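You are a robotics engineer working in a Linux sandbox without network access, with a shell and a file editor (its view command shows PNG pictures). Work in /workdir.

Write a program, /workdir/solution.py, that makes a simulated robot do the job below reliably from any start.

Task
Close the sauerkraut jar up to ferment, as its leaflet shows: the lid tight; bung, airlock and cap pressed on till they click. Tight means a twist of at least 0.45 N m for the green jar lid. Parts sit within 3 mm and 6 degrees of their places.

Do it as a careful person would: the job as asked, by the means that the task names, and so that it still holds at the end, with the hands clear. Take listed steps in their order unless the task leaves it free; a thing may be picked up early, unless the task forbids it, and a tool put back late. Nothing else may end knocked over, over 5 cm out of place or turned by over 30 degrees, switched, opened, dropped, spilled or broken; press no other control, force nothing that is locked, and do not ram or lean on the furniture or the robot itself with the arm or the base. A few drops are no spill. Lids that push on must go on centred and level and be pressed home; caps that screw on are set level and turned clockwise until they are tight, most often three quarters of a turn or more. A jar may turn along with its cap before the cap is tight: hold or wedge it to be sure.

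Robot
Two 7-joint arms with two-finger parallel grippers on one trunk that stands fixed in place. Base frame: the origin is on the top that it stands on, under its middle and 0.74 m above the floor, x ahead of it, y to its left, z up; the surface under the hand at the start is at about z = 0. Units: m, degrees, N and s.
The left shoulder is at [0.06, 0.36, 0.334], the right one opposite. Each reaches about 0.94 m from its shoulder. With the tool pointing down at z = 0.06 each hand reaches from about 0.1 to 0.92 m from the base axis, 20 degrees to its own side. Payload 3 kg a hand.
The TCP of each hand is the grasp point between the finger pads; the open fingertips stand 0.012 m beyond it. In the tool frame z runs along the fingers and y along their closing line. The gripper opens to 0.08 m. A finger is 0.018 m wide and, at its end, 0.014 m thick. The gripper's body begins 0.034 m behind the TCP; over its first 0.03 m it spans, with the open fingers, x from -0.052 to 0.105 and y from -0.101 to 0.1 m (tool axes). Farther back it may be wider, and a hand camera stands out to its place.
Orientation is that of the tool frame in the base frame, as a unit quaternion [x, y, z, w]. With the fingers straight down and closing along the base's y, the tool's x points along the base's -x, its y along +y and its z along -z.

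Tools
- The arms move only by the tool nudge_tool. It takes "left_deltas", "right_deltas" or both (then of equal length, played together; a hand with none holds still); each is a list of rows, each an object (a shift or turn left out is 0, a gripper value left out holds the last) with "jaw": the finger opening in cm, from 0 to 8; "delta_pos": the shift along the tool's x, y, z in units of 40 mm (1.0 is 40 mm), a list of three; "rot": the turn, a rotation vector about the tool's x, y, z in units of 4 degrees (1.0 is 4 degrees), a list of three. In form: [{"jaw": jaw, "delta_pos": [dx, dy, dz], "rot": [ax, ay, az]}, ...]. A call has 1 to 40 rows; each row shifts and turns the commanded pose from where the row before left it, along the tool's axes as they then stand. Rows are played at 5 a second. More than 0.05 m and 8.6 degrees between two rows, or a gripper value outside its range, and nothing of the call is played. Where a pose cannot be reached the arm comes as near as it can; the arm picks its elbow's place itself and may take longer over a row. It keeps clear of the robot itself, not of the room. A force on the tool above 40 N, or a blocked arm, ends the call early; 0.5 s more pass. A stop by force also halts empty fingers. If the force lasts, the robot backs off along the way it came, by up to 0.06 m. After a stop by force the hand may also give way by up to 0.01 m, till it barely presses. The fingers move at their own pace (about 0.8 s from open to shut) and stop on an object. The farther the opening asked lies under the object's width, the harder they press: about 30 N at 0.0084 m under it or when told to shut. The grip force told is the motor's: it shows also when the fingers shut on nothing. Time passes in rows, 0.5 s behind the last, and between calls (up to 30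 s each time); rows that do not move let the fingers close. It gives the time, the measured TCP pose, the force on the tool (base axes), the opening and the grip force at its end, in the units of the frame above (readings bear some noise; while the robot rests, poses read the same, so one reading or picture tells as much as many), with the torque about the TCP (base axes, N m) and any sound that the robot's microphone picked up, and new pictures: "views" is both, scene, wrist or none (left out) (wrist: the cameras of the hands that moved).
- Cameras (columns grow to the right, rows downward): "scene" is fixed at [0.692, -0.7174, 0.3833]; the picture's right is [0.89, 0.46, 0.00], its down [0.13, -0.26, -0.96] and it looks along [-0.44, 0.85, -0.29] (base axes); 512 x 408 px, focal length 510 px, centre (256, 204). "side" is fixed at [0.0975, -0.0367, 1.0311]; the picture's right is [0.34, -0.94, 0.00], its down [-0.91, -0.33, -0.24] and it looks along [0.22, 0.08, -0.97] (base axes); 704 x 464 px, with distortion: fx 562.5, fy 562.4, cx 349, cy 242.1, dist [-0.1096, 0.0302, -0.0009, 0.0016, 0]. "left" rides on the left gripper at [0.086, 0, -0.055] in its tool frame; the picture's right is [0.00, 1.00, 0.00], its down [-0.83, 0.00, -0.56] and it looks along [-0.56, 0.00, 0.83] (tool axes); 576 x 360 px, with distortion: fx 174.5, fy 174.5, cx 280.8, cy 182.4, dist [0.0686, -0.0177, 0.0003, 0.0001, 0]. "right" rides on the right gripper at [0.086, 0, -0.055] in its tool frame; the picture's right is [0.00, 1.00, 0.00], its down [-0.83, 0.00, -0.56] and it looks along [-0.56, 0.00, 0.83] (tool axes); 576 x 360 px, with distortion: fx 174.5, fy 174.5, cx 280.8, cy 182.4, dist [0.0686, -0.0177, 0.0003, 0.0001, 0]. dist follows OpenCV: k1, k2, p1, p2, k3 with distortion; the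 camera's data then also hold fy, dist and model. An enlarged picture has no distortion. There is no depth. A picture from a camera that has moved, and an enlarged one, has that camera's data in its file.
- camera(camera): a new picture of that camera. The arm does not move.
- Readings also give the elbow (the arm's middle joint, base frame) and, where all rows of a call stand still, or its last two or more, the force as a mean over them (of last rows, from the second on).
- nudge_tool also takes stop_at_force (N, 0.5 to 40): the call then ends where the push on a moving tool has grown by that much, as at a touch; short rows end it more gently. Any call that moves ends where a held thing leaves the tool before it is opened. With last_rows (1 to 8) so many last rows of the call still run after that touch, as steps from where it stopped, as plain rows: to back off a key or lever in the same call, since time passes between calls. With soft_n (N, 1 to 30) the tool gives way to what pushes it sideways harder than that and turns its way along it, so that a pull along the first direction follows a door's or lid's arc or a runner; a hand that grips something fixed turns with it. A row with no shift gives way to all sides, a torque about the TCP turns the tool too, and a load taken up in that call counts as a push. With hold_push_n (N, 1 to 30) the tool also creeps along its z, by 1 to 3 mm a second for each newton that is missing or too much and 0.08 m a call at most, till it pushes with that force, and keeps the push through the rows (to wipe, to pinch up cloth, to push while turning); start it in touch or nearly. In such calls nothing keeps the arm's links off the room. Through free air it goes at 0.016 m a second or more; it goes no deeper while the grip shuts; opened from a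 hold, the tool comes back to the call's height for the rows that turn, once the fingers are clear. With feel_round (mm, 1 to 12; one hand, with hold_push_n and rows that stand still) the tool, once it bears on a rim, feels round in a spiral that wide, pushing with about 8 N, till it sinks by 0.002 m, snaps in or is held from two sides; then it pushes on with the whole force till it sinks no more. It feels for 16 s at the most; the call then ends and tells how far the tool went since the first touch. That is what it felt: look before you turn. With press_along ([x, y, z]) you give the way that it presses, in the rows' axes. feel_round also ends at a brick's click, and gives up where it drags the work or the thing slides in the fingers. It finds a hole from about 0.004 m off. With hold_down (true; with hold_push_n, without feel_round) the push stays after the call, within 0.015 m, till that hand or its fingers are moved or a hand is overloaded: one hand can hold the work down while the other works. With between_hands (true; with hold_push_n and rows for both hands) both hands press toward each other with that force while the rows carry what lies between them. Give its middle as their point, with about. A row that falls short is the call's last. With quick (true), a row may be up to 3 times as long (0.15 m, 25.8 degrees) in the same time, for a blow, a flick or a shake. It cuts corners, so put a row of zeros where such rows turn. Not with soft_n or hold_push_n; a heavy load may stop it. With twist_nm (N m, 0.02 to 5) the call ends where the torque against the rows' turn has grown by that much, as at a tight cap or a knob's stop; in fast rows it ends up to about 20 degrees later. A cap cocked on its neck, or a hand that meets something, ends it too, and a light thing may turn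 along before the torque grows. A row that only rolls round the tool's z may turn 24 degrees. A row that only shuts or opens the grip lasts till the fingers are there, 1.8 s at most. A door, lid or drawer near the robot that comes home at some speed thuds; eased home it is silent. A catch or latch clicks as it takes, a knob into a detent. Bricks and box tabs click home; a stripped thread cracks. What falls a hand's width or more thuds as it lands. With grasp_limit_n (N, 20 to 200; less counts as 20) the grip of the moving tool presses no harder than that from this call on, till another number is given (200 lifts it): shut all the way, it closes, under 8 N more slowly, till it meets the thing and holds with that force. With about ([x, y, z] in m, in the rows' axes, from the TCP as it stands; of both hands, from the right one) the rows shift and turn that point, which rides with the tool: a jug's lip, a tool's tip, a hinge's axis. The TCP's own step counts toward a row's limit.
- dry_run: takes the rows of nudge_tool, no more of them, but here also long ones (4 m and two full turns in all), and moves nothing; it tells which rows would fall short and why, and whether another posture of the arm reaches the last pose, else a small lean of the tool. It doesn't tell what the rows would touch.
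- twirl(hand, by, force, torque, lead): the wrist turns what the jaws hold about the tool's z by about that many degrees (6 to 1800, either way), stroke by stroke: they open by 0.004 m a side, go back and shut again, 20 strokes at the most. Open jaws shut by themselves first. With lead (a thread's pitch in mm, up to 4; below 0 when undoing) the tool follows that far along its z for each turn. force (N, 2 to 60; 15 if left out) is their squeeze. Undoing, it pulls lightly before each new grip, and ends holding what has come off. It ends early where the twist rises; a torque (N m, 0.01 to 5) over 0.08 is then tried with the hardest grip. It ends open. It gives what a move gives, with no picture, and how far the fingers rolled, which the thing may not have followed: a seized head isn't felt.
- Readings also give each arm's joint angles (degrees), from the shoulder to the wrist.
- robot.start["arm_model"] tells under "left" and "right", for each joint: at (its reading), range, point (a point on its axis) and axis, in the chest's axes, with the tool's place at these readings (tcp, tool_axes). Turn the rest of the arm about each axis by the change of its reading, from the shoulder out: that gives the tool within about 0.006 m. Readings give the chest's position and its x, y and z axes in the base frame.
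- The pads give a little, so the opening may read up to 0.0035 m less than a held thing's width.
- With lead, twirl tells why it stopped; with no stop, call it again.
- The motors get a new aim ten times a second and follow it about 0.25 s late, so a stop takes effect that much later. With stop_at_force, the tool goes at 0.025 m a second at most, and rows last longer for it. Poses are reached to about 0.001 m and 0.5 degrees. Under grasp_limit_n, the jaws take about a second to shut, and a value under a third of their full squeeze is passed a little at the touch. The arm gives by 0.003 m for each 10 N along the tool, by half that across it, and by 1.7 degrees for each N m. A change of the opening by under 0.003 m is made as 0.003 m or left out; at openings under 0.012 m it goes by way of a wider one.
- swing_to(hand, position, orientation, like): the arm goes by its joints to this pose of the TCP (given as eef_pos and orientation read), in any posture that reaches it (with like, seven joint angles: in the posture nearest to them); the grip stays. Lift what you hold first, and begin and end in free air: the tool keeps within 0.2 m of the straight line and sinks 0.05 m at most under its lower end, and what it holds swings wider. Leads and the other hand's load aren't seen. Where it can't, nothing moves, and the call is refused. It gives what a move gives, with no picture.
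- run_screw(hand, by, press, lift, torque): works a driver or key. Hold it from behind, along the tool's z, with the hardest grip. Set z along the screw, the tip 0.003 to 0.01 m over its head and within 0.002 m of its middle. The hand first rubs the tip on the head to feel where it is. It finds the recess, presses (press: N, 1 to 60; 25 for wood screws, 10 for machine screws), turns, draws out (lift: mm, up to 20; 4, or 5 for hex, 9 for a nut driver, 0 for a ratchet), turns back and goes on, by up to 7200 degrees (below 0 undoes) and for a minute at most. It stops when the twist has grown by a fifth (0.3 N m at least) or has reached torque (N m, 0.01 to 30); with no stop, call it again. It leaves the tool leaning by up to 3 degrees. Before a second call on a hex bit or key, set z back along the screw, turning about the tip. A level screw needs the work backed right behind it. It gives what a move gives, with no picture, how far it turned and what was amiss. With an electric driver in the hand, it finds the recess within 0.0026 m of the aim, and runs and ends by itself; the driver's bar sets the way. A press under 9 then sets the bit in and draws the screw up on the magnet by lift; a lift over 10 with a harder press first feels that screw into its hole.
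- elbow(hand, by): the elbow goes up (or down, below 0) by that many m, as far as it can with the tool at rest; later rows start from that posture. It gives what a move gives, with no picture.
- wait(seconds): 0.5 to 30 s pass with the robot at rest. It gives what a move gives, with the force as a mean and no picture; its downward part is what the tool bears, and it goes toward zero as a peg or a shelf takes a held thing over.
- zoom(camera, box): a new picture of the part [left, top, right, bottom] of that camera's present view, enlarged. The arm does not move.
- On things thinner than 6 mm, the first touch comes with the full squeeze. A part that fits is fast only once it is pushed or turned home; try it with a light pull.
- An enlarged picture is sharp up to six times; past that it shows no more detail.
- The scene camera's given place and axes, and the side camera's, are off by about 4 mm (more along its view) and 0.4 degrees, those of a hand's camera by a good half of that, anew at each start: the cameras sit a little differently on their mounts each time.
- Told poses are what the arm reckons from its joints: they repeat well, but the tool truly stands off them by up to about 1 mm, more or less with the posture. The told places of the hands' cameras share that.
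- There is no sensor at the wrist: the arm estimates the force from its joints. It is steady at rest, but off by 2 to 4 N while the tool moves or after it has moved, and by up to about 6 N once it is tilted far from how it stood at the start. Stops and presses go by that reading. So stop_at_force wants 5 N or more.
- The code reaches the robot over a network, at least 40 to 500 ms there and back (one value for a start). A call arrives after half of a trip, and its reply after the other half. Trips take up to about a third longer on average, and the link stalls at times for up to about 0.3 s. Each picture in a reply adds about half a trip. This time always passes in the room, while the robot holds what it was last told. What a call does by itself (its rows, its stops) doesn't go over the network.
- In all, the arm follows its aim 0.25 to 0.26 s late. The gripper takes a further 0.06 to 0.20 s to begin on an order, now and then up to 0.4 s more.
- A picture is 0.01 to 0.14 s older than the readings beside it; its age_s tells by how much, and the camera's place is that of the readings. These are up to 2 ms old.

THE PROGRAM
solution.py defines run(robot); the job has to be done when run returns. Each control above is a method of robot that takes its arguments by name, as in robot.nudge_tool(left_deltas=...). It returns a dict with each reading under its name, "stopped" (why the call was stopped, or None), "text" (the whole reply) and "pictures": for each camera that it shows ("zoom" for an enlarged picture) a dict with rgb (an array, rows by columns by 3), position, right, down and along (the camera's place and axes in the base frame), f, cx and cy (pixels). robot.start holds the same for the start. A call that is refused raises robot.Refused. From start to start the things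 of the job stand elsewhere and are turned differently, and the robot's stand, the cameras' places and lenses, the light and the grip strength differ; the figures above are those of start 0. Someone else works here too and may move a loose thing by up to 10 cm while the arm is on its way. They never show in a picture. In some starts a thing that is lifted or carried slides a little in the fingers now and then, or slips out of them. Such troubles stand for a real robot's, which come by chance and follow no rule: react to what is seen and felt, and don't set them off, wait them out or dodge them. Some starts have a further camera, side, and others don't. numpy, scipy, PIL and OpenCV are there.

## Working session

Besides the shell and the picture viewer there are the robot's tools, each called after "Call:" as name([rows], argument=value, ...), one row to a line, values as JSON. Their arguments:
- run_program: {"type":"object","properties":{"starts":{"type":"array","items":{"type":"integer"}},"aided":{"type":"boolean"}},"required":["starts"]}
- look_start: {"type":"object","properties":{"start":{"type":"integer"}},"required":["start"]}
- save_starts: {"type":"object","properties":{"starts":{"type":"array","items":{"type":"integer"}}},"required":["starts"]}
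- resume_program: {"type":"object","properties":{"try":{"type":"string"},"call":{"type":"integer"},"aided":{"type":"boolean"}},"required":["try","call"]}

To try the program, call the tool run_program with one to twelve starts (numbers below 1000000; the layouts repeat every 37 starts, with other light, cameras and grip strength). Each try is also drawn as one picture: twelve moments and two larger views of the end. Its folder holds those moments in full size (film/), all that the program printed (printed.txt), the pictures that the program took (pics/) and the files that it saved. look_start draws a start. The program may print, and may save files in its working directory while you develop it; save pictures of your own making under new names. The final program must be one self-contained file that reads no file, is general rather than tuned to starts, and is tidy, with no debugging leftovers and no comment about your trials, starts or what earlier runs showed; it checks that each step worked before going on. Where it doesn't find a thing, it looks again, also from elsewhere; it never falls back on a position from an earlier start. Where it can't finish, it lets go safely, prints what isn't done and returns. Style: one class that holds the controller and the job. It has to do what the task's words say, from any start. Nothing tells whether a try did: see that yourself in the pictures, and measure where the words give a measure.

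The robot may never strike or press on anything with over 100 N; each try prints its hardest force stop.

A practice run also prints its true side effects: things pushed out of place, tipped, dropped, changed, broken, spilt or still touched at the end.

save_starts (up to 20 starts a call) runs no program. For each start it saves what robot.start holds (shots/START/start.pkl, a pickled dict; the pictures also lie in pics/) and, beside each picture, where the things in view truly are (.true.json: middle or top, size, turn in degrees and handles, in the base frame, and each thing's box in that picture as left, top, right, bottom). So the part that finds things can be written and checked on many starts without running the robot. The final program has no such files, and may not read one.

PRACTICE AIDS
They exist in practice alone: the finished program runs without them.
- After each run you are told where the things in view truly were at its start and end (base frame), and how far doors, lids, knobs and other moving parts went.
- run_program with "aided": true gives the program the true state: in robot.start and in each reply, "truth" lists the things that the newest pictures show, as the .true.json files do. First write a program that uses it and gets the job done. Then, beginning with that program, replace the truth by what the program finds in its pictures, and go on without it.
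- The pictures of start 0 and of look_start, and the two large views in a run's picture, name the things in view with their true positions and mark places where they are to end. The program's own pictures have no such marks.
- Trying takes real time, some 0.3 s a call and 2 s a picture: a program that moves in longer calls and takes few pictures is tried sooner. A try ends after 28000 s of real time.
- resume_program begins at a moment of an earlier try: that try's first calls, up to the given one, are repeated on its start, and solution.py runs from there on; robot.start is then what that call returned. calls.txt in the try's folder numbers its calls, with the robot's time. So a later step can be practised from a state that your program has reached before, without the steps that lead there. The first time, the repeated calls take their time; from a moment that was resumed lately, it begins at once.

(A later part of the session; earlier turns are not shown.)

```bash
cd /workdir; cat src/d_see.py src/e_move.py
```

```text
# Pictures.
def project(view, points):
    """Pixels and depths of points."""
    points = local(view.eye, points)
    depth = np.maximum(points[..., 2], 0.005)
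    return points[..., :2] / depth[..., None] * view.focal + view.centre, depth


def rays(view, pixels):
    flat = (pixels - view.centre) / view.focal
    return np.insert(flat, 2, 1, -1) @ view.eye[:3, :3].T


def sample(image, pixels):
    """An image's values at a table of pixels; zero outside it."""
    return cv2.remap(image, np.float32(pixels), None, cv2.INTER_LINEAR)


def likeness(view, wood, colour):
    """For each pixel, from -1 to 1: whether it has this colour rather than a background's."""
    def tones_of(rgb):
        logs = np.log((np.minimum(rgb, 255) + 10) / (wood + 10))
        return np.float32(logs @ TONES.T)

    def odds(typical):
        spread = 0.03 + 0.16 * np.abs(typical)
        spread = np.float32([0.2, *np.maximum(spread[1:], 0.7 * spread[1:].max())])
        usual = np.vstack([np.add(typical, np.outer([-0.3, 0, 0.3, 0.55], X)),
                           np.average([typical, GLARE], 0, (3, 1))])
        shown = tones_of((wood + 10) * np.exp(usual @ np.linalg.inv(TONES).T) - 10)
        return sum((1 + (((tones - tone) / spread) ** 2).sum(-1) / 6) ** -4 for tone in shown) / 2

    tones = tones_of(shrink(view.rgb))
    backgrounds = {WOOD: 1, DARK_WOOD: 1, PAPER: shrink(view.paper)}
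    rivals = sum(share * odds(rival) for rival, share in backgrounds.items() if rival != colour)
    like = 2 / (1 + (rivals + 0.04) / odds(colour)) - 1
    return cv2.resize(np.float32(like), view.free.shape[::-1]) * view.free


def shrink(image):
    return cv2.resize(image, None, fx=0.5, fy=0.5, interpolation=cv2.INTER_AREA)


def silhouette(view, shape, pose):
    """The pixels that a thing's colour covers."""
    if shape.table is None:
        patches = [project(view, carry(pose, shape.face))[0]]
    else:
        mesh = project(view, carry(pose, ring(*shape.coloured.T, 20)))[0]
        patches = np.stack([np.roll(mesh, corner, (0, 1))
                            for corner in ((0, 0), (0, 1), (1, 1), (1, 0))], 2).reshape(-1, 4, 2)
    mask = np.zeros(view.free.shape, np.uint8)
    for patch in np.int32(np.clip(patches, -9999, 9999)):
        cv2.fillConvexPoly(mask, patch, 1)
    return np.float32(mask)


def slide(view, clues, marks, middle, reach):
    """How far to shift a thing, on its level, so that its marks lie best on a picture's clues."""
    pixel, depth = project(view, middle)
    pad = int(min(reach * view.focal / depth, 160) / 2) + 1
    sums = cv2.matchTemplate(np.pad(clues, ((pad, pad), (pad, pad), (0, 0))), marks, cv2.TM_CCORR)
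    ray = rays(view, pixel + 2 * (np.array(cv2.minMaxLoc(sums)[3]) - pad))
    eye = view.eye[:3, 3]
    return sums.max(), shift(eye + ray * (middle - eye)[2] / min(ray[2], -0.05) - middle)


def edge_field(rgb):
    """Strength and direction of the colour edges, as a vector at twice the normal's angle."""
    smooth = cv2.GaussianBlur(rgb, (0, 0), 1.1)
    level = cv2.GaussianBlur(rgb.mean(-1), (0, 0), 6)[..., None] + 30
    gx, gy = (cv2.Sobel(smooth, -1, *order) / 8 / level for order in ((1, 0), (0, 1)))
    field = np.dstack([(gx * gx - gy * gy).sum(-1), 2 * (gx * gy).sum(-1)])
    return cv2.GaussianBlur(field, (0, 0), 0.8) / 0.015 ** 2


def edge_normals(view, points, tangents):
    """Pixels, depths and normals of edge points, and the normals at twice their angle."""
    pixels, depth = project(view, points)
    nx, ny = (unit(project(view, points + 1e-4 * tangents)[0] - pixels) @ [[0, 1], [-1, 0]]).T
    return pixels, depth, np.c_[nx, ny], np.c_[nx * nx - ny * ny, 2 * nx * ny]


def nearest_edges(view, points, tangents, reach):
    """For points on a model's edges: the picture's edge within reach pixels across each.

    Gives the way in space in which each point is seen to be off, by how much in metres and in
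    pixels, and how clear that edge is."""
    pixels, depth, normals, doubled = edge_normals(view, points, tangents)
    steps = np.arange(-reach - 1, reach + 2)
    field = sample(view.field, pixels[:, None] + steps[:, None] * normals[:, None])
    strength = np.sqrt(np.maximum((field * doubled[:, None]).sum(-1), 0))
    before, here, after = strength[:, :-2], strength[:, 1:-1], strength[:, 2:]
    clear = ((here >= before) & (here > after)) * here / (here + 1)
    best = np.arange(len(points)), (clear * np.exp(-(steps[1:-1] / reach) ** 2)).argmax(1)
    between = (after - before)[best] / np.maximum(2 * (2 * here - before - after)[best], 1e-6)
    offsets = steps[1:-1][best[1]] + np.clip(between, -0.5, 0.5)
    lean = -(normals * (pixels - view.centre)).sum(1) / view.focal
    ways = np.c_[normals, lean] @ view.eye[:3, :3].T
    return ways, offsets * depth / view.focal, offsets, clear[best]


def wire_edges(segments, count=20):
    """Points and tangents along straight edges."""
    points = np.linspace(segments[:, 0], segments[:, 1], count + 2, axis=1)[:, 1:-1]
    return points.reshape(-1, 3), np.repeat(unit(segments[:, 1] - segments[:, 0]), count, 0)


def round_edges(shape, eye):
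    """Points and tangents on the rims and flanks of a solid that are seen from eye."""
    spacing = max(shape.radius, shape.height / 2) / 12
    points, tangents = [], []
    for (r, z), (next_r, next_z) in zip(shape.profile, np.roll(shape.profile, -1, 0)):
        around = np.linspace(0, 2 * np.pi, int(2 * np.pi * r / spacing), endpoint=False)
        points.append(np.c_[r * np.cos(around), r * np.sin(around), z + 0 * around])
        tangents.append(np.c_[-np.sin(around), np.cos(around), 0 * around])
        if next_z > z:
            graze = (r + (next_r - r) / (next_z - z) * (eye[2] - z)) / (np.hypot(*eye[:2]) + 1e-9)
            for side in (1, -1) if abs(graze) < 1 else ():
                around = np.arctan2(eye[1], eye[0]) + side * np.arccos(graze)
                ends = np.outer([r, next_r], [np.cos(around), np.sin(around), 0])
                ends[:, 2] = z, next_z
                flank = wire_edges(ends[None], int(np.hypot(next_r - r, next_z - z) / spacing))
                points.append(flank[0])
                tangents.append(flank[1])
    points, tangents = np.vstack(points), np.vstack(tangents)
    steps = np.linspace(0.15, 1, 45) ** 2 * np.hypot(2 * shape.radius, shape.height)
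    sights = points[:, None] + steps[:, None] * unit(eye - points)[:, None]
    seen = distance(shape, sights).min(1) > -1.2 * CELL
    return points[seen], tangents[seen]


def pad_edges(opening):
    """The edges of the dark finger pads that a hand's own camera sees."""
    corners = np.array(PAD) / 1000 + opening / 2 * Y
    one = corners[[[0, 1], [1, 2], [0, 3], [1, 4], [2, 5]]]
    return wire_edges(np.vstack([one, one * [1, -1, 1]]), 12)


def fit_edges(view, edges, guess, middle, slack, reaches, axes=np.eye(3)):
    """Moves a model from its guessed pose till its edges lie on the picture's.

    edges(pose) gives the points and tangents that show. slack tells how far the model's middle
    may be off along the axes, and how far it may be turned about them. Gives the pose, and how
    well the picture bears out each point."""
    pose, frame = guess, np.kron(np.eye(2), axes.T)
    stiffness = frame.T @ np.diag(np.r_[slack[:3], np.radians(slack[3:])] ** -2.0) @ frame
    for reach in reaches:
        points, tangents = edges(pose)
        if len(points) < 12:
            return pose, np.zeros(1)
        for _ in range(3):
            pivot = carry(pose, middle[None])[0]
            strayed = np.r_[pivot - carry(guess, middle[None])[0],
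                            np.radians(turn_of(pose @ np.linalg.inv(guess)))]
            ways, misses, offsets, clear = nearest_edges(view, points, tangents, reach)
            rows = np.c_[ways, np.cross(points - pivot, ways)]
            pixel = np.linalg.norm(pivot - view.eye[:3, 3]) / view.focal
            step = np.zeros(6)
            for _ in range(3):
                left = (misses - rows @ step) / pixel / max(reach / 2.5, 0.8)
                weights = clear / (1 + left ** 2) ** 2 * 60 / len(points) / (pixel ** 2 + 1e-4 ** 2)
                step = np.linalg.solve(rows.T * weights @ rows + stiffness,
                                       rows.T * weights @ misses - stiffness @ strayed)
            move = (shift(pivot + step[:3]) @ turn(unit(step[3:]), np.degrees(np.linalg.norm(step[3:])))
                    @ shift(-pivot))
            pose, points, tangents = move @ pose, carry(move, points), tangents @ move[:3, :3].T
    offsets, clear = nearest_edges(view, points, tangents, 2)[2:]
    return pose, np.minimum(clear * 2, 1) * np.exp(-(offsets / 2) ** 2)


class Fermenter:
    """The controller and the job."""

    class Trouble(Exception):
        """A step did not work."""

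    def __init__(self, robot):
        self.robot = robot
        self.reading = robot.start
        self.lens = dict(robot.start['pictures'])
        self.camera = {hand: CAMERA for hand in HANDS}
        self.wood = {}
        self.poses = {}
        self.stack = []
        self.load = None
        self.unseen_height = 0.27
        self.settled = True
        self.clicked = False
        self.thread_left = THREAD
        self.random = np.random.default_rng(0)

    # ----- Readings and plain moves -----

    def call(self, control, **arguments):
        self.reading = getattr(self.robot, control)(**arguments)
        self.settled = control == 'wait'
        self.clicked |= any(sound in self.reading['text'] for sound in ('snap', 'click'))
        return self.reading

    def tool(self, hand):
        pose = shift(self.reading[f'{hand}_eef_pos'])
        pose[:3, :3] = Rotation.from_quat(self.reading[f'{hand}_orientation']).as_matrix()
        return pose

    def joints(self, hand):
        return np.array(self.reading[f'{hand}_joint angles'])

    def opening(self, hand):
        return self.reading[f'{hand}_opening']

    def force(self, hand):
        return np.array(self.reading[f'{hand}_ft_force'])

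    def twist(self, hand):
        return self.reading[f'{hand}_torque'][2]

    def play(self, hand, rows, **options):
        """Plays rows till their end or a stop; tells whether they were stopped."""
        for first in range(0, len(rows), 40):
            if self.call('nudge_tool', **{f'{hand}_deltas': rows[first:first + 40]},
                         **options)['stopped']:
                return True
        return False

    def rows_to(self, hand, target, step):
        way = np.linalg.inv(self.tool(hand)) @ target
        offset, rotation = way[:3, 3], turn_of(way)
        count = int(max(np.linalg.norm(offset) / step, np.linalg.norm(rotation) / 6)) + 1
        turns = Rotation.from_rotvec(np.outer(np.arange(count), rotation / count), degrees=True)
        return [{'delta_pos': (part / count / 0.04).tolist(), 'rot': (rotation / count / 4).tolist()}
                for part in turns.inv().apply(offset)]

    def glide(self, hand, target, step=0.015, **options):
        """Moves the tool along a straight line; tells whether it was stopped."""
        return self.play(hand, self.rows_to(hand, target, step), **options)

    def set_jaws(self, hand, opening):
        self.play(hand, [{'jaw': float(np.clip(opening * 100, 0, 8))}])

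    def lift(self, hand, height):
        self.glide(hand, shift(Z * height) @ self.tool(hand))

    def bear_on(self, hand, way, newtons):
        """Moves on in small steps till the tool pushes that hard, or something clicks home.

        The arm sags under the load, so the steps give way to what pushes it sideways."""
        for _ in range(16):
            force = self.force(hand)
            missing, sideways = newtons + force @ way, force - (force @ way) * way
            if missing < 1 or self.clicked:
                break
            step = way * np.clip(missing * 0.0002, 0.0008, 0.003) + sideways * 0.00008 * abs(way[2])
            if self.play(hand, [{'delta_pos': (step @ self.tool(hand)[:3, :3] / 0.12).tolist()}] * 3):
                break

    # ----- Room to move in -----

    def gap(self, points, skip=()):
        """How far points are from the table and the things on it."""
        gap = points[..., 2] - self.unseen_height
        low = points[..., 2] < 0.4
        nearest, points = gap[low], points[low]
        for name, pose in self.poses.items():
            if name not in skip:
                nearest = np.minimum(nearest, distance(SHAPES[name], local(pose, points)))
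        gap[low] = nearest
        return gap

    def hand_room(self, tools, opening, skip=()):
        spheres = hand_spheres(opening)
        return (self.gap(carry(tools, spheres[:, :3]), skip) - spheres[:, 3]).min(-1)

    def arm_room(self, hand, frames, other_joints=None):
        """How far an arm keeps from the things and from the robot itself."""
        def between(middles, radii, spheres):
            gaps = cdist(middles.reshape(-1, 3), spheres[:, :3]) - spheres[:, 3]
            return (gaps.min(1).reshape(len(middles), -1) - radii).min(1)

        middles, radii = arm_spheres(frames)
        other = OTHER[hand]
        other_frames = arm_frames(other, self.joints(other) if other_joints is None else other_joints)
        other_middles, other_radii = arm_spheres(other_frames)
        fingers = hand_spheres(self.opening(other))[:-len(PALM)]
        others = np.vstack([MAST, COLUMN + [*SHOULDER[other], 0]]
                           + [np.c_[points, other_radii] for points in other_middles]
                           + [np.c_[carry(tool, fingers[:, :3]), fingers[:, 3]]
                              for tool in other_frames[:, 7]])
        limbs = slice(3, -len(PALM))
        upper_arm = middles[:, :3, None] - middles[:, None, -len(PALM):]
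        return np.min([
            (self.gap(middles[:, limbs]) - radii[limbs]).min(1),
            between(middles, radii, others),
            between(middles[:, 3:], radii[3:], COLUMN + [*SHOULDER[hand], 0]),
            (np.linalg.norm(upper_arm, axis=-1) - radii[0] - radii[-len(PALM):]).min((1, 2))], 0)

    def travel_room(self, hand, joints):
        frames = arm_frames(hand, joints)
        room = np.minimum(self.arm_room(hand, frames),
                          self.hand_room(frames[:, 7], self.opening(hand)))
        if self.load and self.load.hand == hand:
            rings = ring(*SHAPES[self.load.name].profile.T)
            points = carry(frames[:, 7] @ self.load.pose, rings.reshape(-1, 3))
            room = np.minimum(room, self.gap(points).min(-1))
        return room

    def best_posture(self, hand, tracks, costs, other_joints=None):
        """The cheapest of the tracks of tool poses that the arm can follow, clear of everything.

        Gives its cost, its index and the posture at its first pose."""
        index = np.flatnonzero(np.isfinite(costs))
        last_joint = np.arange(JOINT_LOW[6] + 9, JOINT_HIGH[6] - 6, 6.0)
        first = arm_postures(hand, tracks[index, :1], last_joint).reshape(-1, 7)
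        index = np.repeat(index, 4 * len(last_joint))
        costs = costs[index] + np.nan_to_num(np.abs(first - self.joints(hand)).max(1)) / 150
        ranks = costs + strain(first)
        order = np.argsort(ranks)[:np.isfinite(ranks).sum()]
        for begin in range(0, min(len(order), 1500), 150):
            tried = order[begin:begin + 150]
            joints, worst = first[tried], 0
            for tools in np.swapaxes(tracks[index[tried]], 0, 1):
                joints, miss = follow(hand, joints, tools)
                room = self.arm_room(hand, arm_frames(hand, joints), other_joints)
                here = (strain(joints) + (np.abs(joints - first[tried]).max(1) / 60) ** 2
                        + 0.008 / (np.abs(room) + 0.004))
                worst = np.maximum(worst, np.where((room > 0) & (miss < 0.001), here, np.inf))
            totals = costs[tried] + worst
            if np.isfinite(totals).any():
                best = tried[totals.argmin()]
                return totals.min(), index[best], first[best]
        raise self.Trouble(f'the {hand} arm has no posture for this')

    def route(self, hand, goal):
        """Postures between which the arm can swing clear of everything, the goal last."""
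        start = self.joints(hand)
        margin = min(0.014, *self.travel_room(hand, np.array([start, goal]))) - 0.002
        stops = np.linspace(start, goal, 5)
        tools = shift(np.outer([0.04, 0.1, 0.2], Z))[:, None] @ arm_frames(hand, stops)[:, 7]
        raised = arm_postures(hand, tools, stops[:, 6])
        raised = raised[np.abs(raised - stops[:, None]).max(-1) < 70]
        for spread in (8, 20, 40):
            loose = np.repeat(np.vstack([stops, raised]), 3, 0)
            nodes = np.vstack([raised, loose + self.random.normal(0, spread, loose.shape)])
            nodes = nodes[((nodes > JOINT_LOW + 4) & (nodes < JOINT_HIGH - 8)).all(1)]
            nodes = np.vstack([start, goal, nodes[self.travel_room(hand, nodes) > margin + 0.01]])
            lengths, free = cdist(nodes, nodes) + 30, set()
            for _ in range(150):
                before = dijkstra(lengths, indices=0, return_predecessors=True)[1]
                if before[1] < 0:
                    break
                path = [1]
                while path[0]:
                    path.insert(0, before[path[0]])
                for leg in sorted(set(zip(path, path[1:])) - free):
                    ends = nodes[list(leg)]
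                    steps = np.linspace(*ends, int(np.ptp(ends, axis=0).max() / 2) + 2)
                    if self.travel_room(hand, steps).min() < margin:
                        lengths[leg] = lengths[leg[::-1]] = 0
                        break
                    free.add(leg)
                else:
                    return nodes[path[1:]]
        raise self.Trouble(f'the {hand} arm has no free way')

    def swing(self, hand, goal):
        """Goes to a posture by the joints, in shorter legs where a long one is refused."""
        stops, stride = list(self.route(hand, goal)), 70
        for _ in range(60):
            way = stops[0] - self.joints(hand)
            legs = int(np.abs(way).max() / stride) + 1
            joints = self.joints(hand) + way / legs
            tool = arm_frames(hand, joints)[0, 7]
            try:
                self.call('swing_to', hand=hand, position=tool[:3, 3].tolist(),
                          orientation=Rotation.from_matrix(tool[:3, :3]).as_quat().tolist(),
                          like=joints.tolist())
            except self.robot.Refused as refusal:
                self.mark('refused %s -> %s %s' % (self.joints(hand), joints, refusal))
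                stride = np.abs(way / legs).max() / 2.2
                if stride < 4:
                    break
                continue
            if self.reading['stopped']:
                raise self.Trouble(self.reading['stopped'])
            stops = stops[legs == 1:]
            if not stops:
                return
        raise self.Trouble(f'the {hand} arm does not swing there')

    def park(self, hand):
        if np.abs(self.joints(hand) - PARKED).max() > 10:
            self.swing(hand, PARKED)

    # ----- Pictures -----

    def eye(self, hand):
        return self.tool(hand) @ self.camera[hand]

    def picture(self, hand, middle, radius):
        """An enlarged picture of what lies within radius of a point."""
        if not self.settled:
            self.call('wait', seconds=0.5)
        lens, eye = self.lens[hand], self.eye(hand)
        size = np.array(lens['rgb'].shape[1::-1])
        points = local(eye, middle) + radius * np.array([X, -X, Y, -Y, Z, -Z])
        rays = np.clip(points[:, :2] / np.maximum(points[:, 2:], 0.01), -1.5, 1.5)
        bend = np.polyval([*lens['dist'][1::-1], 1], np.minimum((rays ** 2).sum(1), 2))
        pixels = np.clip(lens['f'] * rays * bend[:, None] + [lens['cx'], lens['cy']], 0, size)
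        half = size / 2 * np.clip((np.ptp(pixels, axis=0) / size).max(), 1 / 6, 1)
        centre = np.clip((pixels.min(0) + pixels.max(0)) / 2, half, size - half)
        box = [int(round(value)) for value in (*(centre - half), *(centre + half))]
        shot = self.robot.zoom(camera=hand, box=box)['pictures']['zoom']
        return self.view(hand, shot)

    def stand_back(self, hand, middle, span, heights, headings, slants=(5, 22, 38), skip=()):
        """Brings a camera to where it has a free view of a point from about this far."""
        heading, height, slant, far = grid(headings, heights, slants, (1, 1.3))
        sights = shift(middle) @ turn(Z, heading) @ turn(Y, height - 90) @ shift(np.outer(far * span, Z))
        tools = sights @ POINTING_DOWN @ turn(Y, slant) @ shift(-CAMERA[:3, 3])
        line = middle + np.linspace(0.1, 0.8, 12)[:, None] * (sights[:, None, :3, 3] - middle)
        hidden = np.clip(1 - self.gap(line, skip).min(1) / 0.02, 0, 3)
        costs = np.where(self.hand_room(tools, self.opening(hand)) > 0.02, 2 * hidden + 3 * far, np.inf)
        self.park(OTHER[hand])
        self.swing(hand, self.best_posture(hand, tools[:, None], costs)[2])
```

```bash
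cd /workdir; cat src/f_find.py
```

```text
    def view(self, hand, shot):
        rgb = np.float32(shot['rgb'])
        view = SimpleNamespace(hand=hand, eye=self.eye(hand), focal=shot['f'], rgb=rgb,
                               centre=np.array([shot['cx'], shot['cy']]), field=edge_field(rgb),
                               free=np.ones(rgb.shape[:2], np.float32))
        view.paper = np.zeros_like(view.free)
        if 'leaflet' in self.poses:
            view.paper = silhouette(view, SHAPES['leaflet'], self.poses['leaflet'])
        view.free[:3] = view.free[-3:] = view.free[:, :3] = view.free[:, -3:] = 0
        for box in BLINDS:
            corners = np.transpose(grid(*box)) / 1000 + self.opening(hand) / 2 * Y
            for side in (1, -1):
                pixels = project(view, carry(self.tool(hand), corners * [1, side, 1]))[0]
                cv2.fillConvexPoly(view.free, cv2.convexHull(np.int32(pixels)), 0)
        return view

    def edges(self, view, name, pose):
        """The points and tangents of a thing's edges that would show at that pose."""
        shape, eye = SHAPES[name], view.eye[:3, 3]
        if shape.table is None:
            points, tangents = wire_edges(np.stack([shape.face, np.roll(shape.face, 1, 0)], 1), 40)
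        else:
            points, tangents = round_edges(shape, local(pose, eye))
        points, tangents = carry(pose, points), tangents @ pose[:3, :3].T
        sights = points[:, None] + np.arange(0.004, 0.16, 0.004)[:, None] * unit(eye - points)[:, None]
        seen = sample(view.free, project(view, points)[0][None])[0] > 0.99
        for other, place in self.placed().items():
            if other != name and seen.any() and SHAPES[other].table is not None:
                seen[seen] = distance(SHAPES[other], local(place, sights[seen])).min(1) > -0.0005
        return points[seen], tangents[seen]

    def placed(self):
        """The poses of all things, the one in the hand included."""
        if not self.load:
            return self.poses
        return {**self.poses, self.load.name: self.tool(self.load.hand) @ self.load.pose}


    # ----- Finding things -----

    def likely_places(self, view, name, middle, radius, level):
        """Upright poses around a point at which the picture shows a thing's colour and size."""
        shape = SHAPES[name]
        x, y, yaw = grid(*[np.arange(-radius, radius, shape.spacing)] * 2, shape.yaws)
        near = np.hypot(x, y) < radius
        poses = shift(np.c_[x + middle[0], y + middle[1], 0 * x + level][near]) @ turn(Z, yaw[near])
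        like, scores = likeness(view, self.wood[view.hand], shape.colour), 0
        for points, sign in ((shape.within, 1), (shape.around, -1)):
            pixels = np.clip(project(view, carry(poses, points))[0], 0, np.array(like.shape[::-1]) - 1)
            values = np.where(view.free > 0, like, -0.6)[tuple(pixels.astype(int).T[::-1])]
            scores = scores + sign * values.mean(0) / 2
        middles = carry(poses, shape.middle[None])[:, 0]
        probes = middles * [1, 1, 0] + Z * (level + BOARD * (0.5 if 'board' in name else 1.2))
        for other, place in self.poses.items():
            if other not in self.stack:
                scores[distance(SHAPES[other], local(place, probes)) < -0.002] = -1
        for _ in range(4):
            best = scores.argmax()
            if scores[best] < 0.25:
                break
            yield poses[best]
            scores[np.linalg.norm(middles - middles[best], axis=1) < shape.reach] = -1

    def resting_poses(self, name, middle, level):
        """The ways in which a thing can lie on that level."""
        shape = SHAPES[name]
        return [shift([*middle[:2], level + height]) @ turn(Z, heading) @ turn(Y, tilt)
                @ shift(-shape.middle) for tilt, height in shape.rests
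                for heading in np.arange(0, 360, 15 / max(np.sin(np.radians(tilt)), 0.01))]

    def best_matches(self, view, name, guesses, like, area):
        """The first few and the most telling of the guesses, each shifted to where it fits best."""
        shape, matches = SHAPES[name], []
        lines = view.field / (np.linalg.norm(view.field, axis=-1, keepdims=True) + 1)
        clues = shrink(np.dstack([like, lines * view.free[..., None]]))
        for guess in guesses:
            pixels, _, _, doubled = edge_normals(view, *self.edges(view, name, guess))
            marks = np.dstack([silhouette(view, shape, guess) / area, np.zeros_like(lines)])
            marks[pixels[:, 1].astype(int), pixels[:, 0].astype(int), 1:] = doubled / 130
            score, move = slide(view, clues, shrink(marks), carry(guess, shape.middle[None])[0],
                                0.015 + shape.reach / 10)
            matches.append((score, move @ guess))
        ranked = sorted(matches[3:], key=lambda match: -match[0])
        return [pose for _, pose in matches[:3] + ranked[:6]]

    def recognise(self, view, name, guesses, slack):
        """The pose that explains the picture best, from these guesses; None if none does.

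        slack is in mm and degrees, along the base's axes, or the tool's for a thing in the hand."""
        shape, slack = SHAPES[name], np.array(slack) / [1000, 1000, 1000, 1, 1, 1]
        like = likeness(view, self.wood[view.hand], shape.colour)
        held = bool(self.load) and self.load.name == name
        axes = self.tool(view.hand)[:3, :3] if held else np.eye(3)
        area = max(silhouette(view, shape, guesses[0]).sum(), 50)
        if not held:
            guesses = [guesses[0]] + self.best_matches(view, name, guesses, like, area)
        widest, fits = int(np.clip(np.sqrt(area) / 12, 5, 14)), []
        for start in guesses:
            pose, support = fit_edges(view, lambda pose: self.edges(view, name, pose), start,
                                      shape.middle, slack, (widest, widest // 2 + 1, 3), axes)
            mask = silhouette(view, shape, pose) * view.free
            cover = (like * mask).sum()
            fits.append((cover / area + (support - 0.4).sum() / 100, support.mean(),
                         cover / max(mask.sum(), 50), pose))
        score, support, fill, pose = max(fits, key=lambda fit: fit[0])
        self.fits = fits
        return pose if support + (0.6 if held or name in self.stack else fill) / 5 > 0.72 else None

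    def look_at(self, hand, name, guesses, slack):
        shape = SHAPES[name]
        view = self.picture(hand, carry(guesses[0], shape.middle[None])[0], shape.reach + 0.012)
        return self.recognise(view, name, guesses, slack)

    def calibrate(self, hand):
        """Finds where the camera truly sits by its view of the fingers."""
        tool, (points, tangents) = self.tool(hand), pad_edges(self.opening(hand))
        view = self.picture(hand, tool[:3, 3], 0.058)
        pose, support = max(
            (fit_edges(view, lambda pose: (carry(pose, points), tangents @ pose[:3, :3].T), guess,
                       np.zeros(3), [0.02] * 3 + [0.01] * 3, (14, 7, 3))
             for guess in tool @ shift(np.transpose(grid(*[[-0.003, 0, 0.003]] * 3)))),
            key=lambda fit: fit[1].mean())
        if support.mean() < 0.65:
            raise self.Trouble(f'the {hand} camera does not show the fingers')
        self.camera[hand] = shift(-local(tool, pose[:3, 3])) @ self.camera[hand]

    def overview(self, hand, spot):
        """A wide picture from high over a spot."""
        self.stand_back(hand, spot, 0.5, (80,), (-20, 0, 20), (20,))
        if hand not in self.wood:
            self.calibrate(hand)
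        view = self.picture(hand, spot + 0.06 * X, 0.36)
        if hand not in self.wood:
            table = np.transpose(grid(np.arange(0.14, 0.5, 0.01), np.arange(-0.5, 0.6, 0.01), [0]))
            pixels = project(view, table)[0][None]
            self.wood[hand] = np.median(sample(view.rgb, pixels)[sample(view.free, pixels) > 0.99], 0)
        return view

    def search(self, view, name, spot, level=0):
        """Tries the likely places of a thing in a wide picture; gives its pose or None."""
        radius = 0.42 if name == 'leaflet' else 0.3
        if name == 'stand':
            if 'small board' not in self.poses:
                return None
            spot, radius, level = self.poses['small board'][:3, 3], 0.075, BOARD
        loose = name in STEPS and name not in self.stack
        for place in self.likely_places(view, name, spot, radius, level):
            guesses = self.resting_poses(name, place[:3, 3], level + BOARD / 2) if loose else [place]
            slack = (8, 8, 5, 10, 10, 10) if loose else (20, 20, 1, 0.2, 0.2, 5)
            pose = self.look_at(view.hand, name, guesses, slack)
            if pose is not None:
                return pose
        return None

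    def survey(self):
        """Looks from one lookout after another till every thing is found."""
        for hand, *spot in LOOKOUTS:
            spot = np.array([*spot, 0])
            try:
                view = self.overview(hand, spot)
            except self.Trouble:
                continue
            for name in SHAPES:
                if name not in self.poses:
                    pose = self.search(view, name, spot)
                    if pose is not None:
                        self.poses[name] = pose
            if len(self.poses) == len(SHAPES) and len(self.wood) == 2:
                break
        missing = [name for name in ('leaflet', 'jar', *STEPS) if name not in self.poses]
        if missing:
            raise self.Trouble('not found: ' + ', '.join(missing))
        self.stack, self.unseen_height = ['jar'], 0

    def find_again(self, name, level=0):
        """Looks for a thing that is not where it was, first from over its last place."""
        last = self.poses[name][:3, 3] * [1, 1, 0]
        spots = sorted((np.array([*spot, 0]) for _, *spot in LOOKOUTS),
                       key=lambda spot: np.linalg.norm(spot - last))
        known = self.poses.pop(name)
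        for spot in [last] + spots:
            try:
                view = self.overview(self.load.hand if self.load else self.nearest_hands(spot)[0], spot)
            except self.Trouble:
                continue
            pose = self.search(view, name, spot, level)
            if pose is not None:
                self.poses[name] = known
                return self.note(name, pose)
        self.poses[name] = known
        raise self.Trouble(f'the {name} is nowhere to be seen')

    def note(self, name, pose):
        """Takes a thing's new pose; the jar and all that is on it shift together."""
        if name in self.stack:
            middle = SHAPES[name].middle[None]
            move = shift((carry(pose, middle) - carry(self.poses[name], middle))[0])
            self.poses.update({other: move @ self.poses[other] for other in self.stack})
        self.poses[name] = pose

    def nearest_hands(self, point):
        return sorted(HANDS, key=lambda hand: np.linalg.norm(point - SHOULDER[hand]))

    def inspect(self, name):
        """Takes a close, slanting look at a loose part, along its axis if it lies."""
        shape = SHAPES[name]
        for attempt in range(3):
            pose = self.poses[name]
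            middle = carry(pose, shape.middle[None])[0]
            headings = np.arange(0, 360, 20)
            if abs(pose[2, 2]) < 0.7:
                headings = np.degrees(np.arctan2(pose[1, 2], pose[0, 2])) + np.add.outer(
                    [0, 180], [-40, -20, 0, 20, 40]).ravel()
            hand = self.nearest_hands(middle)[0]
            self.stand_back(hand, middle, 0.17 + shape.radius, (50, 62), headings, skip=(name,))
            level = carry(pose, ring(*shape.profile.T))[..., 2].min()
            pose = self.look_at(hand, name, [pose] + self.resting_poses(name, middle, level),
                                (6, 6, 6, 12, 12, 12))
            if pose is not None:
                return self.note(name, pose)
            self.find_again(name)
        raise self.Trouble(f'the {name} cannot be made out')
```

```bash
cd /workdir; cat src/g_job.py; cat dev/log.py
```

```text
    # ----- Taking a part -----

    def seat(self, name, above=0):
        step = STEPS[name]
        return self.poses[step.host] @ shift(Z * (step.seat + above))

    def clear_height(self, name):
        """How far over its seat a part just clears the jar and all that is on it."""
        top = max(self.poses[other][2, 3] + SHAPES[other].height for other in self.stack)
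        return top + 0.004 - self.seat(name)[2, 3]

    def ways_to_hold(self, name, pose, grips, opening):
        """The tool poses of grips all round a part's axis, and what their lack of room costs."""
        heading = np.degrees(np.arctan2(pose[1, 2], pose[0, 2]))
        frame = shift(pose[:3, 3]) @ turn(Z, heading) @ turn(Y, angle_between(pose[:3, 2], Z))
        tools = frame @ SPINS @ grips[:, None]
        spheres = hand_spheres(opening)
        room = (tools[..., 2, :3] @ spheres[:, :3].T + tools[..., 2, 3:] - spheres[:, 3]).min(-1)
        free = (room > 0) & (tools[..., 2, 2] < 0.1)
        room[~free] = -1
        room[free] = self.hand_room(tools[free], opening, (name,))
        return tools, np.where(room > 0.0003, 0.002 / (np.abs(room) + 0.001), np.inf)

    def choose_grip(self, name, pose, goal, rise):
        """The best grip with which a hand can take a part and bring it down to a goal, or None."""
        options, choices = [], []
        for hold in STEPS[name].holds:
            grips, tilts, costs = grips_on(name, *hold)
            width = hold[1]
            puts, put_costs = self.ways_to_hold(name, goal, grips, width + 0.005)
            for play, extra in ((0.012, 0), (0.005, 0.7)):
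                opening = min(width + play, 0.08)
                takes, take_costs = self.ways_to_hold(name, pose, grips, opening)
                totals = costs + extra + take_costs.min(1) + put_costs.min(1) / 3
                for tilt in np.unique(tilts[np.isfinite(totals)]):
                    best = np.where(tilts == tilt, totals, np.inf).argmin()
                    options += [SimpleNamespace(
                        rank=totals[best], cost=costs[best] + extra, width=width, opening=opening,
                        takes=takes[best], take_costs=take_costs[best], puts=puts[best], hand=hand,
                        put_costs=put_costs[best] / 3) for hand in HANDS]
        for grip in sorted(options, key=lambda option: option.rank):
            if len(choices) == 8 or any(cost < grip.rank + 2 for cost, _ in choices):
                break
            try:
                cost, spin, grip.joints = self.best_posture(
                    grip.hand, shift([Z * 0.07, Z * 0]) @ grip.takes[:, None], grip.take_costs, PARKED)
                cost += self.best_posture(
                    grip.hand, shift([Z * rise, Z * 0]) @ grip.puts[:, None], grip.put_costs, PARKED)[0]
            except self.Trouble:
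                continue
            grip.pose = np.linalg.inv(pose) @ grip.takes[spin]
            choices.append((cost + grip.cost, grip))
        return min(choices, key=lambda choice: choice[0], default=(0, None))[1]

    def holds(self, hand, width):
        """Whether the fingers press on something of about this width."""
        return (-0.01 < self.opening(hand) - width < 0.003 and self.opening(hand) > 0.003
                and self.reading[f'{hand}_grip_force'] > 4)

    def take(self, name, grip):
        hand = grip.hand
        self.park(OTHER[hand])
        self.swing(hand, grip.joints)
        pose = self.look_at(hand, name, [self.poses[name]], (3, 3, 2, 3, 3, 3))
        if pose is None:
            raise self.Trouble(f'the {name} is not where it was')
        self.note(name, pose)
        tool = pose @ grip.pose
        if self.hand_room(tool, grip.opening, (name,)) < -0.002:
            raise self.Trouble(f'there is no room for the fingers at the {name}')
        self.set_jaws(hand, grip.opening)
        for height in (0.035, 0):
            if self.glide(hand, shift(Z * height) @ tool, 0.004, stop_at_force=7):
                break
        if np.linalg.norm(self.tool(hand)[:3, 3] - tool[:3, 3]) > 0.003:
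            raise self.Trouble(f'the fingers met something on their way to the {name}')
        self.set_jaws(hand, grip.width - STEPS[name].squeeze)
        self.mark('closed at %s %s' % (self.opening(hand), self.reading[f'{hand}_grip_force']))
        if not self.holds(hand, grip.width):
            self.set_jaws(hand, grip.opening)
            raise self.Trouble(f'the fingers did not close on the {name}')
        self.load = SimpleNamespace(hand=hand, name=name, pose=np.linalg.inv(grip.pose), width=grip.width)
        del self.poses[name]
        self.lift(hand, 0.07)

    def pick(self, name):
        self.inspect(name)
        loose = STEPS[name].loose
        grip = self.choose_grip(name, self.poses[name], self.seat(name, loose),
                                self.clear_height(name) + 0.025 - loose)
        if not grip:
            raise self.Trouble(f'the {name} cannot be gripped as it lies')
        if grip.pose[2, 0] > BLIND:
            self.hover(grip.hand)
            self.check_host(grip.hand, name)
        self.take(name, grip)

    # ----- Putting it on -----

    def holding(self, goal):
        """The tool pose, turned as little as can be, that puts the load's axis on a goal's."""
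        held = self.tool(self.load.hand) @ self.load.pose
        turned_to = swivel(held[:3, 2], goal[:3, 2]) @ shift(-held[:3, 3]) @ self.tool(self.load.hand)
        return shift(goal[:3, 3]) @ turned_to

    def off_seat(self, name):
        """How far a part is beside its seat and above it, and how much it leans."""
        pose = np.linalg.inv(self.seat(name)) @ self.placed()[name]
        return np.hypot(*pose[:2, 3]), pose[2, 3], angle_between(pose[:3, 2], Z)

    def carry_over(self, goal, rise):
        """Brings the load to that far above a goal, in a posture from which it can go down."""
        hand, name = self.load.hand, self.load.name
        tools, costs = self.ways_to_hold(name, shift(Z * 0.004) @ goal,
                                         np.linalg.inv(self.load.pose)[None], self.load.width + 0.005)
        tracks = shift([Z * (rise - 0.004), Z * -0.004]) @ tools[0, :, None]
        self.swing(hand, self.best_posture(hand, tracks, costs[0])[2])

    def check_load(self):
        """Measures how the part sits between the fingers; it may have slid or swung in them."""
        hand, name = self.load.hand, self.load.name
        tool = self.tool(hand)
        squash = self.opening(hand) / self.load.width if name == 'bung' else 1
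        frame = tool @ np.diag([1, squash, 1, 1])
        drop, swing = grid(np.arange(0, 0.018, 0.0035), (0, -12, 12))
        slides = shift(np.outer(drop, -tool[2, :3] * [1, 0, 1])) @ turn(Y, swing)
        pose = self.look_at(hand, name, frame @ slides @ self.load.pose, (3, 1, 3, 2, 8, 2))
        if pose is None:
            raise self.Trouble(f'the {name} does not sit right in the fingers')
        self.load.pose = (np.linalg.inv(tool) @ pose @ np.linalg.inv(frame @ self.load.pose)
                          @ tool @ self.load.pose)

    def check_host(self, hand, name):
        """Measures the thing that a part goes on; looks for the jar if it has been moved."""
        host = STEPS[name].host
        lean = 2 if host == 'body' else 0.3
        pose = self.look_at(hand, host, [self.poses[host]], (5, 5, 1.5, lean, lean, lean))
        if pose is None:
            mark = [other for other in self.stack if SHAPES[other].radius > 0.03][-1]
            self.find_again(mark, self.poses[mark][2, 3])
            raise self.Trouble('the jar is not where it was')
        self.note(host, pose)

    def set_on(self, name):
        """Lines the load up over its seat, lowers it till it rests there and lets it go."""
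        hand, step, clear = self.load.hand, STEPS[name], self.clear_height(name)
        self.carry_over(self.seat(name, step.loose), clear + 0.025 - step.loose)
        self.check_load()
        if np.linalg.inv(self.load.pose)[2, 0] < BLIND + 0.1:
            self.check_host(hand, name)
        lowest = step.loose if name == 'bell' else -0.004
        for offset in [0 * X, 0 * X, *ring(0.0016, 0, 5)[0]]:
            for _ in range(2):
                if self.glide(hand, self.holding(shift(offset) @ self.seat(name, clear)), 0.004,
                              stop_at_force=7) and self.off_seat(name)[1] > clear + 0.002:
                    raise self.Trouble(f'the {name} met something over the jar')
            touched = self.glide(hand, self.holding(shift(offset) @ self.seat(name, lowest)), 0.0018,
                                 stop_at_force=6)
            self.mark('set on %.1f' % (1000 * self.off_seat(name)[1]))
            if not touched and name != 'bell':
                raise self.Trouble(f'the {name} finds no seat')
            if self.off_seat(name)[1] < step.loose + 0.0025:
                return self.let_go()
        raise self.Trouble(f'the {name} does not go down to its seat')

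    def let_go(self):
        hand, name = self.load.hand, self.load.name
        self.poses[name], width = self.placed()[name], self.load.width
        self.load = None
        self.set_jaws(hand, width + 0.007)
        self.lift(hand, 0.06)
        self.set_jaws(hand, 0.08)

    # ----- Pressing it home -----

    def hover(self, hand):
        """Brings a hand, pointing down, over the jar and all that is on it."""
        foot = self.poses['jar'][:3, 3]
        top = max(pose[2, 3] + SHAPES[name].height for name, pose in self.poses.items()
                  if SHAPES[name].table is not None and np.hypot(*(pose[:2, 3] - foot[:2])) < 0.05)
        tracks = shift([foot + Z * (top + 0.055), foot + Z * top]) @ (SPINS @ POINTING_DOWN)[:, None]
        tool = self.tool(hand)
        if tool[2, 2] < -0.99 and np.linalg.norm(tool[:3, 3] - tracks[0, 0, :3, 3]) < 0.05:
            self.glide(hand, self.upright(hand, tracks[0, 0, :3, 3]))
        else:
            self.park(OTHER[hand])
            self.swing(hand, self.best_posture(hand, tracks, np.zeros(len(tracks)))[2])

    def check_seat(self, hand, name):
        """Looks at a part on the jar and at its host; tells how far it is off its seat."""
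        self.hover(hand)
        self.check_host(hand, name)
        guesses = [self.seat(name, above) for above in (0, STEPS[name].loose)] + [self.poses[name]]
        pose = self.look_at(hand, name, guesses, (3, 3, 3, 4, 4, 4))
        if pose is None:
            raise self.Trouble(f'the {name} is not on its seat')
        self.poses[name] = pose
        self.mark('off seat %s %s' % (name, np.array(self.off_seat(name)) * [1000, 1000, 1]))
        return self.off_seat(name)

    def upright(self, hand, point):
        """The tool pose at a point, pointing down and rolled as it is now."""
        tool = self.tool(hand)
        return shift(point) @ swivel(tool[:3, 2], -Z) @ shift(-tool[:3, 3]) @ tool

    def press(self, hand, name):
        """Presses a part home with both fingertips on its top."""
        top = carry(self.poses[name], Z[None] * SHAPES[name].height)[0] + 0.012 * Z
        self.set_jaws(hand, STEPS[name].press_jaws)
        self.glide(hand, self.upright(hand, top + 0.004 * Z), 0.008, stop_at_force=8)
        self.glide(hand, self.upright(hand, top - 0.003 * Z), 0.001)
        self.bear_on(hand, -Z, 25 if name == 'seal' else 34)
        force, height = self.force(hand)[2], self.tool(hand)[2, 3] - 0.012 - SHAPES[name].height
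        self.mark('press %s: %.1f' % (self.force(hand), 1000 * (height - self.seat(name)[2, 3])))
        self.glide(hand, shift(Z * 0.012) @ self.tool(hand), 0.003)
        self.lift(hand, 0.04)
        self.set_jaws(hand, 0.08)
        if not self.clicked and (name != 'seal' or height > self.seat(name)[2, 3] + 0.002):
            raise self.Trouble(f'the {name} does not go home')

    # ----- The lid -----

    def roll(self, hand, degrees, pace, lead=0, **options):
        """Turns the tool about its z, along which it goes by lead a turn; tells how far it went."""
        before, count = self.tool(hand), int(abs(degrees) / pace) + 1
        row = {'rot': [0, 0, degrees / count / 4], 'delta_pos': [0, 0, lead * degrees / count / 14.4]}
        self.play(hand, [row] * count, **options)
        return turn_of(np.linalg.inv(before @ turn(Z, degrees / 2)) @ self.tool(hand))[2] + degrees / 2

    def roll_left(self, hand):
        """How far the wrist can still turn counter-clockwise and clockwise."""
        ends = np.array([JOINT_LOW[6] + 12, JOINT_HIGH[6] - 12]) - self.joints(hand)[6]
        return np.sort(ends * JOINT_SIGN[hand][6])

    def grip_lid(self, hand, roll):
        """Turns the wrist over the lid, and takes the lid by its knob."""
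        self.roll(hand, roll, 20)
        knob = self.poses['lid'][:3, 3] + 0.0355 * Z
        self.glide(hand, self.upright(hand, knob + 0.02 * Z))
        self.glide(hand, self.upright(hand, knob), 0.004, stop_at_force=7)
        self.set_jaws(hand, 0)
        if not self.holds(hand, STEPS['lid'].holds[0, 1]):
            raise self.Trouble('the fingers did not close on the lid')
        self.glide(hand, shift(Z * -0.0012) @ self.tool(hand))

    def leave_lid(self, hand):
        """Lets the lid go and looks how high it stands."""
        move = shift((self.tool(hand) - self.poses['lid'])[:3, 3] - 0.035 * Z)
        self.set_jaws(hand, 0.08)
        self.lift(hand, 0.05)
        self.poses['lid'] = move @ self.poses['lid']
        self.note('jar', shift(move[:3, 3] * [1, 1, 0]) @ self.poses['jar'])
        return self.check_seat(hand, 'lid')[1]

    def screw(self, hand):
        """Turns the lid down its thread till it is about to meet the seal."""
        for _ in range(5):
            self.grip_lid(hand, max(self.roll_left(hand)[0], -self.thread_left))
            stroke = min(self.roll_left(hand)[1], self.thread_left, 300)
            self.thread_left -= self.roll(hand, stroke, 8, PITCH, twist_nm=0.6)
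            self.mark('screw %d %s %s' % (self.thread_left, self.force(hand), self.tool(hand)[2, 3]))
            height = self.leave_lid(hand)
            self.thread_left = max(self.thread_left, (height - 0.002) / PITCH * 360)
            if self.thread_left < 10 or self.reading['stopped'] and height < 0.002:
                return
        raise self.Trouble('the lid does not go down its thread')

    def plan_wedge(self, hand):
        """Where the other hand's open fingers can brace the jar while this one turns the lid.

        Gives the wrist's roll to the stroke's start, the bracing pose and the posture before it."""
        other, choices = OTHER[hand], []
        back, ahead = self.roll_left(hand)
        gripping = self.upright(hand, self.poses['lid'][:3, 3] + 0.035 * Z)
        posture = follow(hand, self.joints(hand)[None], gripping[None])[0]
        for roll in np.arange(back, ahead - STROKE, 12):
            toward = (self.tool(hand) @ turn(Z, roll + STROKE / 2))[:3, 0] * [1, 1, 0]
            tools = shift(self.poses['jar'][:3, 3]) @ swivel(-X, toward) @ WEDGES
            room = self.hand_room(tools, 0.08, self.stack)
            rolls = (roll + np.linspace(0, STROKE, 3)) * JOINT_SIGN[hand][6]
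            try:
                cost, index, joints = self.best_posture(
                    other, shift([toward * -0.03, 0 * X]) @ tools[:, None],
                    np.where(room > 0.003, 0.004 / np.abs(room), np.inf),
                    posture + np.outer(rolls, np.eye(7)[6]))
            except self.Trouble:
                continue
            choices.append((cost, roll, tools[index], joints))
        if not choices:
            raise self.Trouble('the jar cannot be braced')
        return min(choices, key=lambda choice: choice[0])[1:]

    def tighten(self, hand):
        """Twists the lid tight while the other hand wedges the jar."""
        other = OTHER[hand]
        for force in (19, 19, 22, 22, 25, 25):
            roll, brace, joints = self.plan_wedge(hand)
            self.mark('wedge %s %s %s %s' % (roll, brace[:3, 3] * 1000, brace[:3, 2], joints))
            toward = unit(brace[:3, 2] * [1, 1, 0])
            self.grip_lid(hand, roll)
            self.swing(other, joints)
            self.bear_on(hand, -Z, 12)
            self.glide(other, shift(toward * 0.015) @ brace, 0.002, stop_at_force=6)
            self.bear_on(other, toward, force)
            self.mark('braced %s %s' % (self.force(hand), self.force(other)))
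            went = self.roll(hand, STROKE, 0.95, PITCH, twist_nm=0.9)
            tight = 'torque' in (self.reading['stopped'] or '') or self.twist(hand) > 0.75
            self.mark('tighten %d %s %s %s' % (went, self.reading[hand + '_torque'], self.reading[other + '_torque'], self.force(other)))
            self.glide(other, shift(toward * -0.03) @ self.tool(other), 0.003)
            self.park(other)
            if self.leave_lid(hand) < 0.002 and tight:
                return
        raise self.Trouble('the lid does not get tight')

    # ----- The job -----

    def make_fast(self, hand, name):
        """Screws or presses a part home that has been set on, and checks how it sits."""
        beside, above, lean = self.check_seat(hand, name)
        if name == 'lid':
            self.screw(hand)
            self.tighten(hand)
        elif STEPS[name].press_jaws:
            self.press(hand, name)
            beside, above, lean = self.check_seat(hand, name)
        self.poses[name] = shift(self.poses[name][:3, 3] * [1, 1, 0] + self.seat(name)[:3, 3] * Z)
        self.stack.append(name)

    def add(self, name):
        self.pick(name)
        hand, self.clicked, self.thread_left = self.load.hand, False, THREAD
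        self.set_on(name)
        self.make_fast(hand, name)

    def run(self):
        self.survey()
        for name in STEPS:
            for attempt in range(3):
                try:
                    self.add(name)
                    break
                except self.Trouble as trouble:
                    self.mark('TROUBLE %s' % trouble)
                    if self.load or name in self.stack or name not in self.poses or attempt == 2:
                        raise
                    for hand in HANDS:
                        if self.tool(hand)[2, 3] < 0.08:
                            self.glide(hand, shift(Z * 0.07) @ self.tool(hand))
                        self.set_jaws(hand, 0.08)
        for hand in HANDS:
            self.park(hand)


def run(robot):
    Fermenter(robot).run()


# ---------------- development wrapper ----------------
import pickle,time,sys,traceback
NAMES={'jar':'sauerkraut jar','guard':'cabbage guard','weight':'stoneware weight','seal':'jar seal','lid':'green jar lid','bung':'rubber bung','body':'airlock body','bell':'airlock bell','cap':'airlock cap','large board':'jar parts board','small board':'airlock board','leaflet':'fermenting jar leaflet'}
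np.set_printoptions(precision=1,suppress=True,linewidth=200)
class Proxy:
    def __init__(p,robot): p.r=robot; p.n=0; p.start=robot.start; p.Refused=robot.Refused; p.truth={}; p.off=np.zeros(2); p.note(robot.start)
    def note(p,r):
        for t in r.get('truth') or []:
            o=p.truth.get(t['name']); p.truth[t['name']]=t
            if o and np.linalg.norm(np.subtract(o['centre'],t['centre']))>0.004 and 's' in p.__dict__:
                k=[k for k in NAMES if NAMES[k]==t['name']][0]
                if not (p.s.load and p.s.load.name==k) and not (k in STEPS and o['centre'][2]>0.1): p.s.log('!! MOVED',k,o['centre'],o['tilt'],'->',t['centre'],t['tilt'])
        if 's' in p.__dict__ and 'guard' in p.s.stack and r.get('truth'):
            o=np.round(np.subtract(p.truth[NAMES['guard']]['centre'],p.truth[NAMES['jar']]['centre'])[:2]*1000)
            if np.abs(o-p.off).max()>1.5: p.off=o; p.s.log('!! GUARD',o)
    def __getattr__(p,k):
        def f(**a):
            r=getattr(p.r,k)(**a); p.n+=1; p.note(r); return r
        return f
STATE=('thread_left','clicked','camera','wood','poses','stack','load','unseen_height')
class Dev(Fermenter):
    def __init__(s,robot):
        Fermenter.__init__(s,Proxy(robot)); s.nv=0; s.g=open('swings.txt','w'); s.robot.s=s; s.f=open('log.txt','w')
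    def log(s,*a): print('[%d %.0f]'%(s.robot.n,s.reading['clock']),*a,file=s.f,flush=True)
    def mark(s,t): s.log('*',t)
    def state(s): return pickle.loads(pickle.dumps({k:getattr(s,k) for k in STATE}))
    def snap(s,tag):
        pickle.dump(dict(s.state(),reading={k:v for k,v in s.reading.items() if k!='pictures'},lens={h:{k:v for k,v in s.lens[h].items()} for h in HANDS}),open('s%03d_%s.pkl'%(s.robot.n,tag),'wb'))
    def call(s,control,**a):
        r=Fermenter.call(s,control,**a)
        if control=='swing_to': print(s.robot.n,a['hand'],np.array(a['like']),s.joints(a['hand']),file=s.g,flush=True)
        h=a.get('hand') or ('left' if 'left_deltas' in a else 'right')
        extra=[l[:260] for l in r['text'].split('\n') if l.strip() and not l.startswith(('clock','stops so far','head pan','left_','right_','chest','left joints','right joints','stopped'))]
        if r['stopped'] or extra or 'hold_push_n' in a: s.log('  ',control,h,{k:v for k,v in a.items() if 'deltas' not in k and k not in('position','orientation','like')},(r['stopped'] or '')[:70],extra,'F',s.force(h),'T',r[h+'_torque'],'at',s.tool(h)[:3,3]*1000)
        return r
    def view(s,hand,shot):
        v=Fermenter.view(s,hand,shot); v.n=s.nv
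        v.d=dict(shot,hand=hand,tool=s.tool(hand),opening=s.opening(hand),joints={h:s.joints(h) for h in HANDS},truth=dict(s.robot.truth),state=s.state())
        pickle.dump(v.d,open('v%03d.pkl'%s.nv,'wb')); s.nv+=1
        return v
    def recognise(s,view,name,guesses,slack):
        t0=time.process_time(); p=Fermenter.recognise(s,view,name,guesses,slack)
        by=sys._getframe(2).f_code.co_name
        view.d.update(name=name,guesses=guesses,slack=slack,result=p,by=by); pickle.dump(view.d,open('v%03d.pkl'%view.n,'wb'))
        b=max(s.fits,key=lambda f:f[0]); c=carry(b[3],SHAPES[name].middle[None])[0]; t=s.robot.truth.get(NAMES.get(name))
        if SHAPES[name].table is None: c=b[3][:3,3]; t=t and dict(t,centre=[*t['centre'][:2],0])
        s.log('v%d'%view.n,by,name,'OK' if p is not None else 'NO','sc %.2f sup %.2f fill %.2f'%b[:3],'at',c*1000,'tilt %.1f'%angle_between(b[3][:3,2],Z),*(('err',(c-t['centre'])*1000,t['tilt']) if t else ()),'%.1fs'%(time.process_time()-t0))
        return p
    def take(s,name,grip):
        s.snap('take_'+name); s.log('take',name,grip.hand,'tcp',grip.pose[:3,3]*1000,'tilt %d'%round(np.degrees(np.arctan2(-grip.pose[2,0],-grip.pose[2,2]))),'open',grip.opening,grip.joints)
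        Fermenter.take(s,name,grip); s.log('held',s.opening(grip.hand),s.reading[grip.hand+'_grip_force'])
    def check_load(s):
        old=s.load.pose; Fermenter.check_load(s); m=SHAPES[s.load.name].middle[None]
        s.log('  in hand moved',(carry(s.load.pose,m)-carry(old,m))[0]*1000,turn_of(swivel(old[:3,2],s.load.pose[:3,2])))
    def add(s,name):
        s.snap('add_'+name); s.log('=== add',name); Fermenter.add(s,name); final(s,[k for k in ('guard','weight',name) if k in s.stack],False)
def run(robot):
    s=Dev(robot)
    try: MAIN(s)
    except Exception as e:
        s.log(traceback.format_exc()[-500:]); s.snap('fail'); print('FAILED',repr(e))
    final(s)
def final(s,names=STEPS,pic=True):
    if not s.robot.truth: return
    if pic: s.robot.camera(camera='scene')
    T=s.robot.truth; j=np.array(T[NAMES['jar']]['centre'])
    s.log('FINAL' if pic else 'now',' '.join('%s %s t%d'%(k,np.int32(np.round((T[NAMES[k]]['centre']-j*[1,1,0])*1000)),T[NAMES[k]]['tilt']) for k in dict.fromkeys(names) if NAMES[k] in T))
def MAIN(s): s.run()
```

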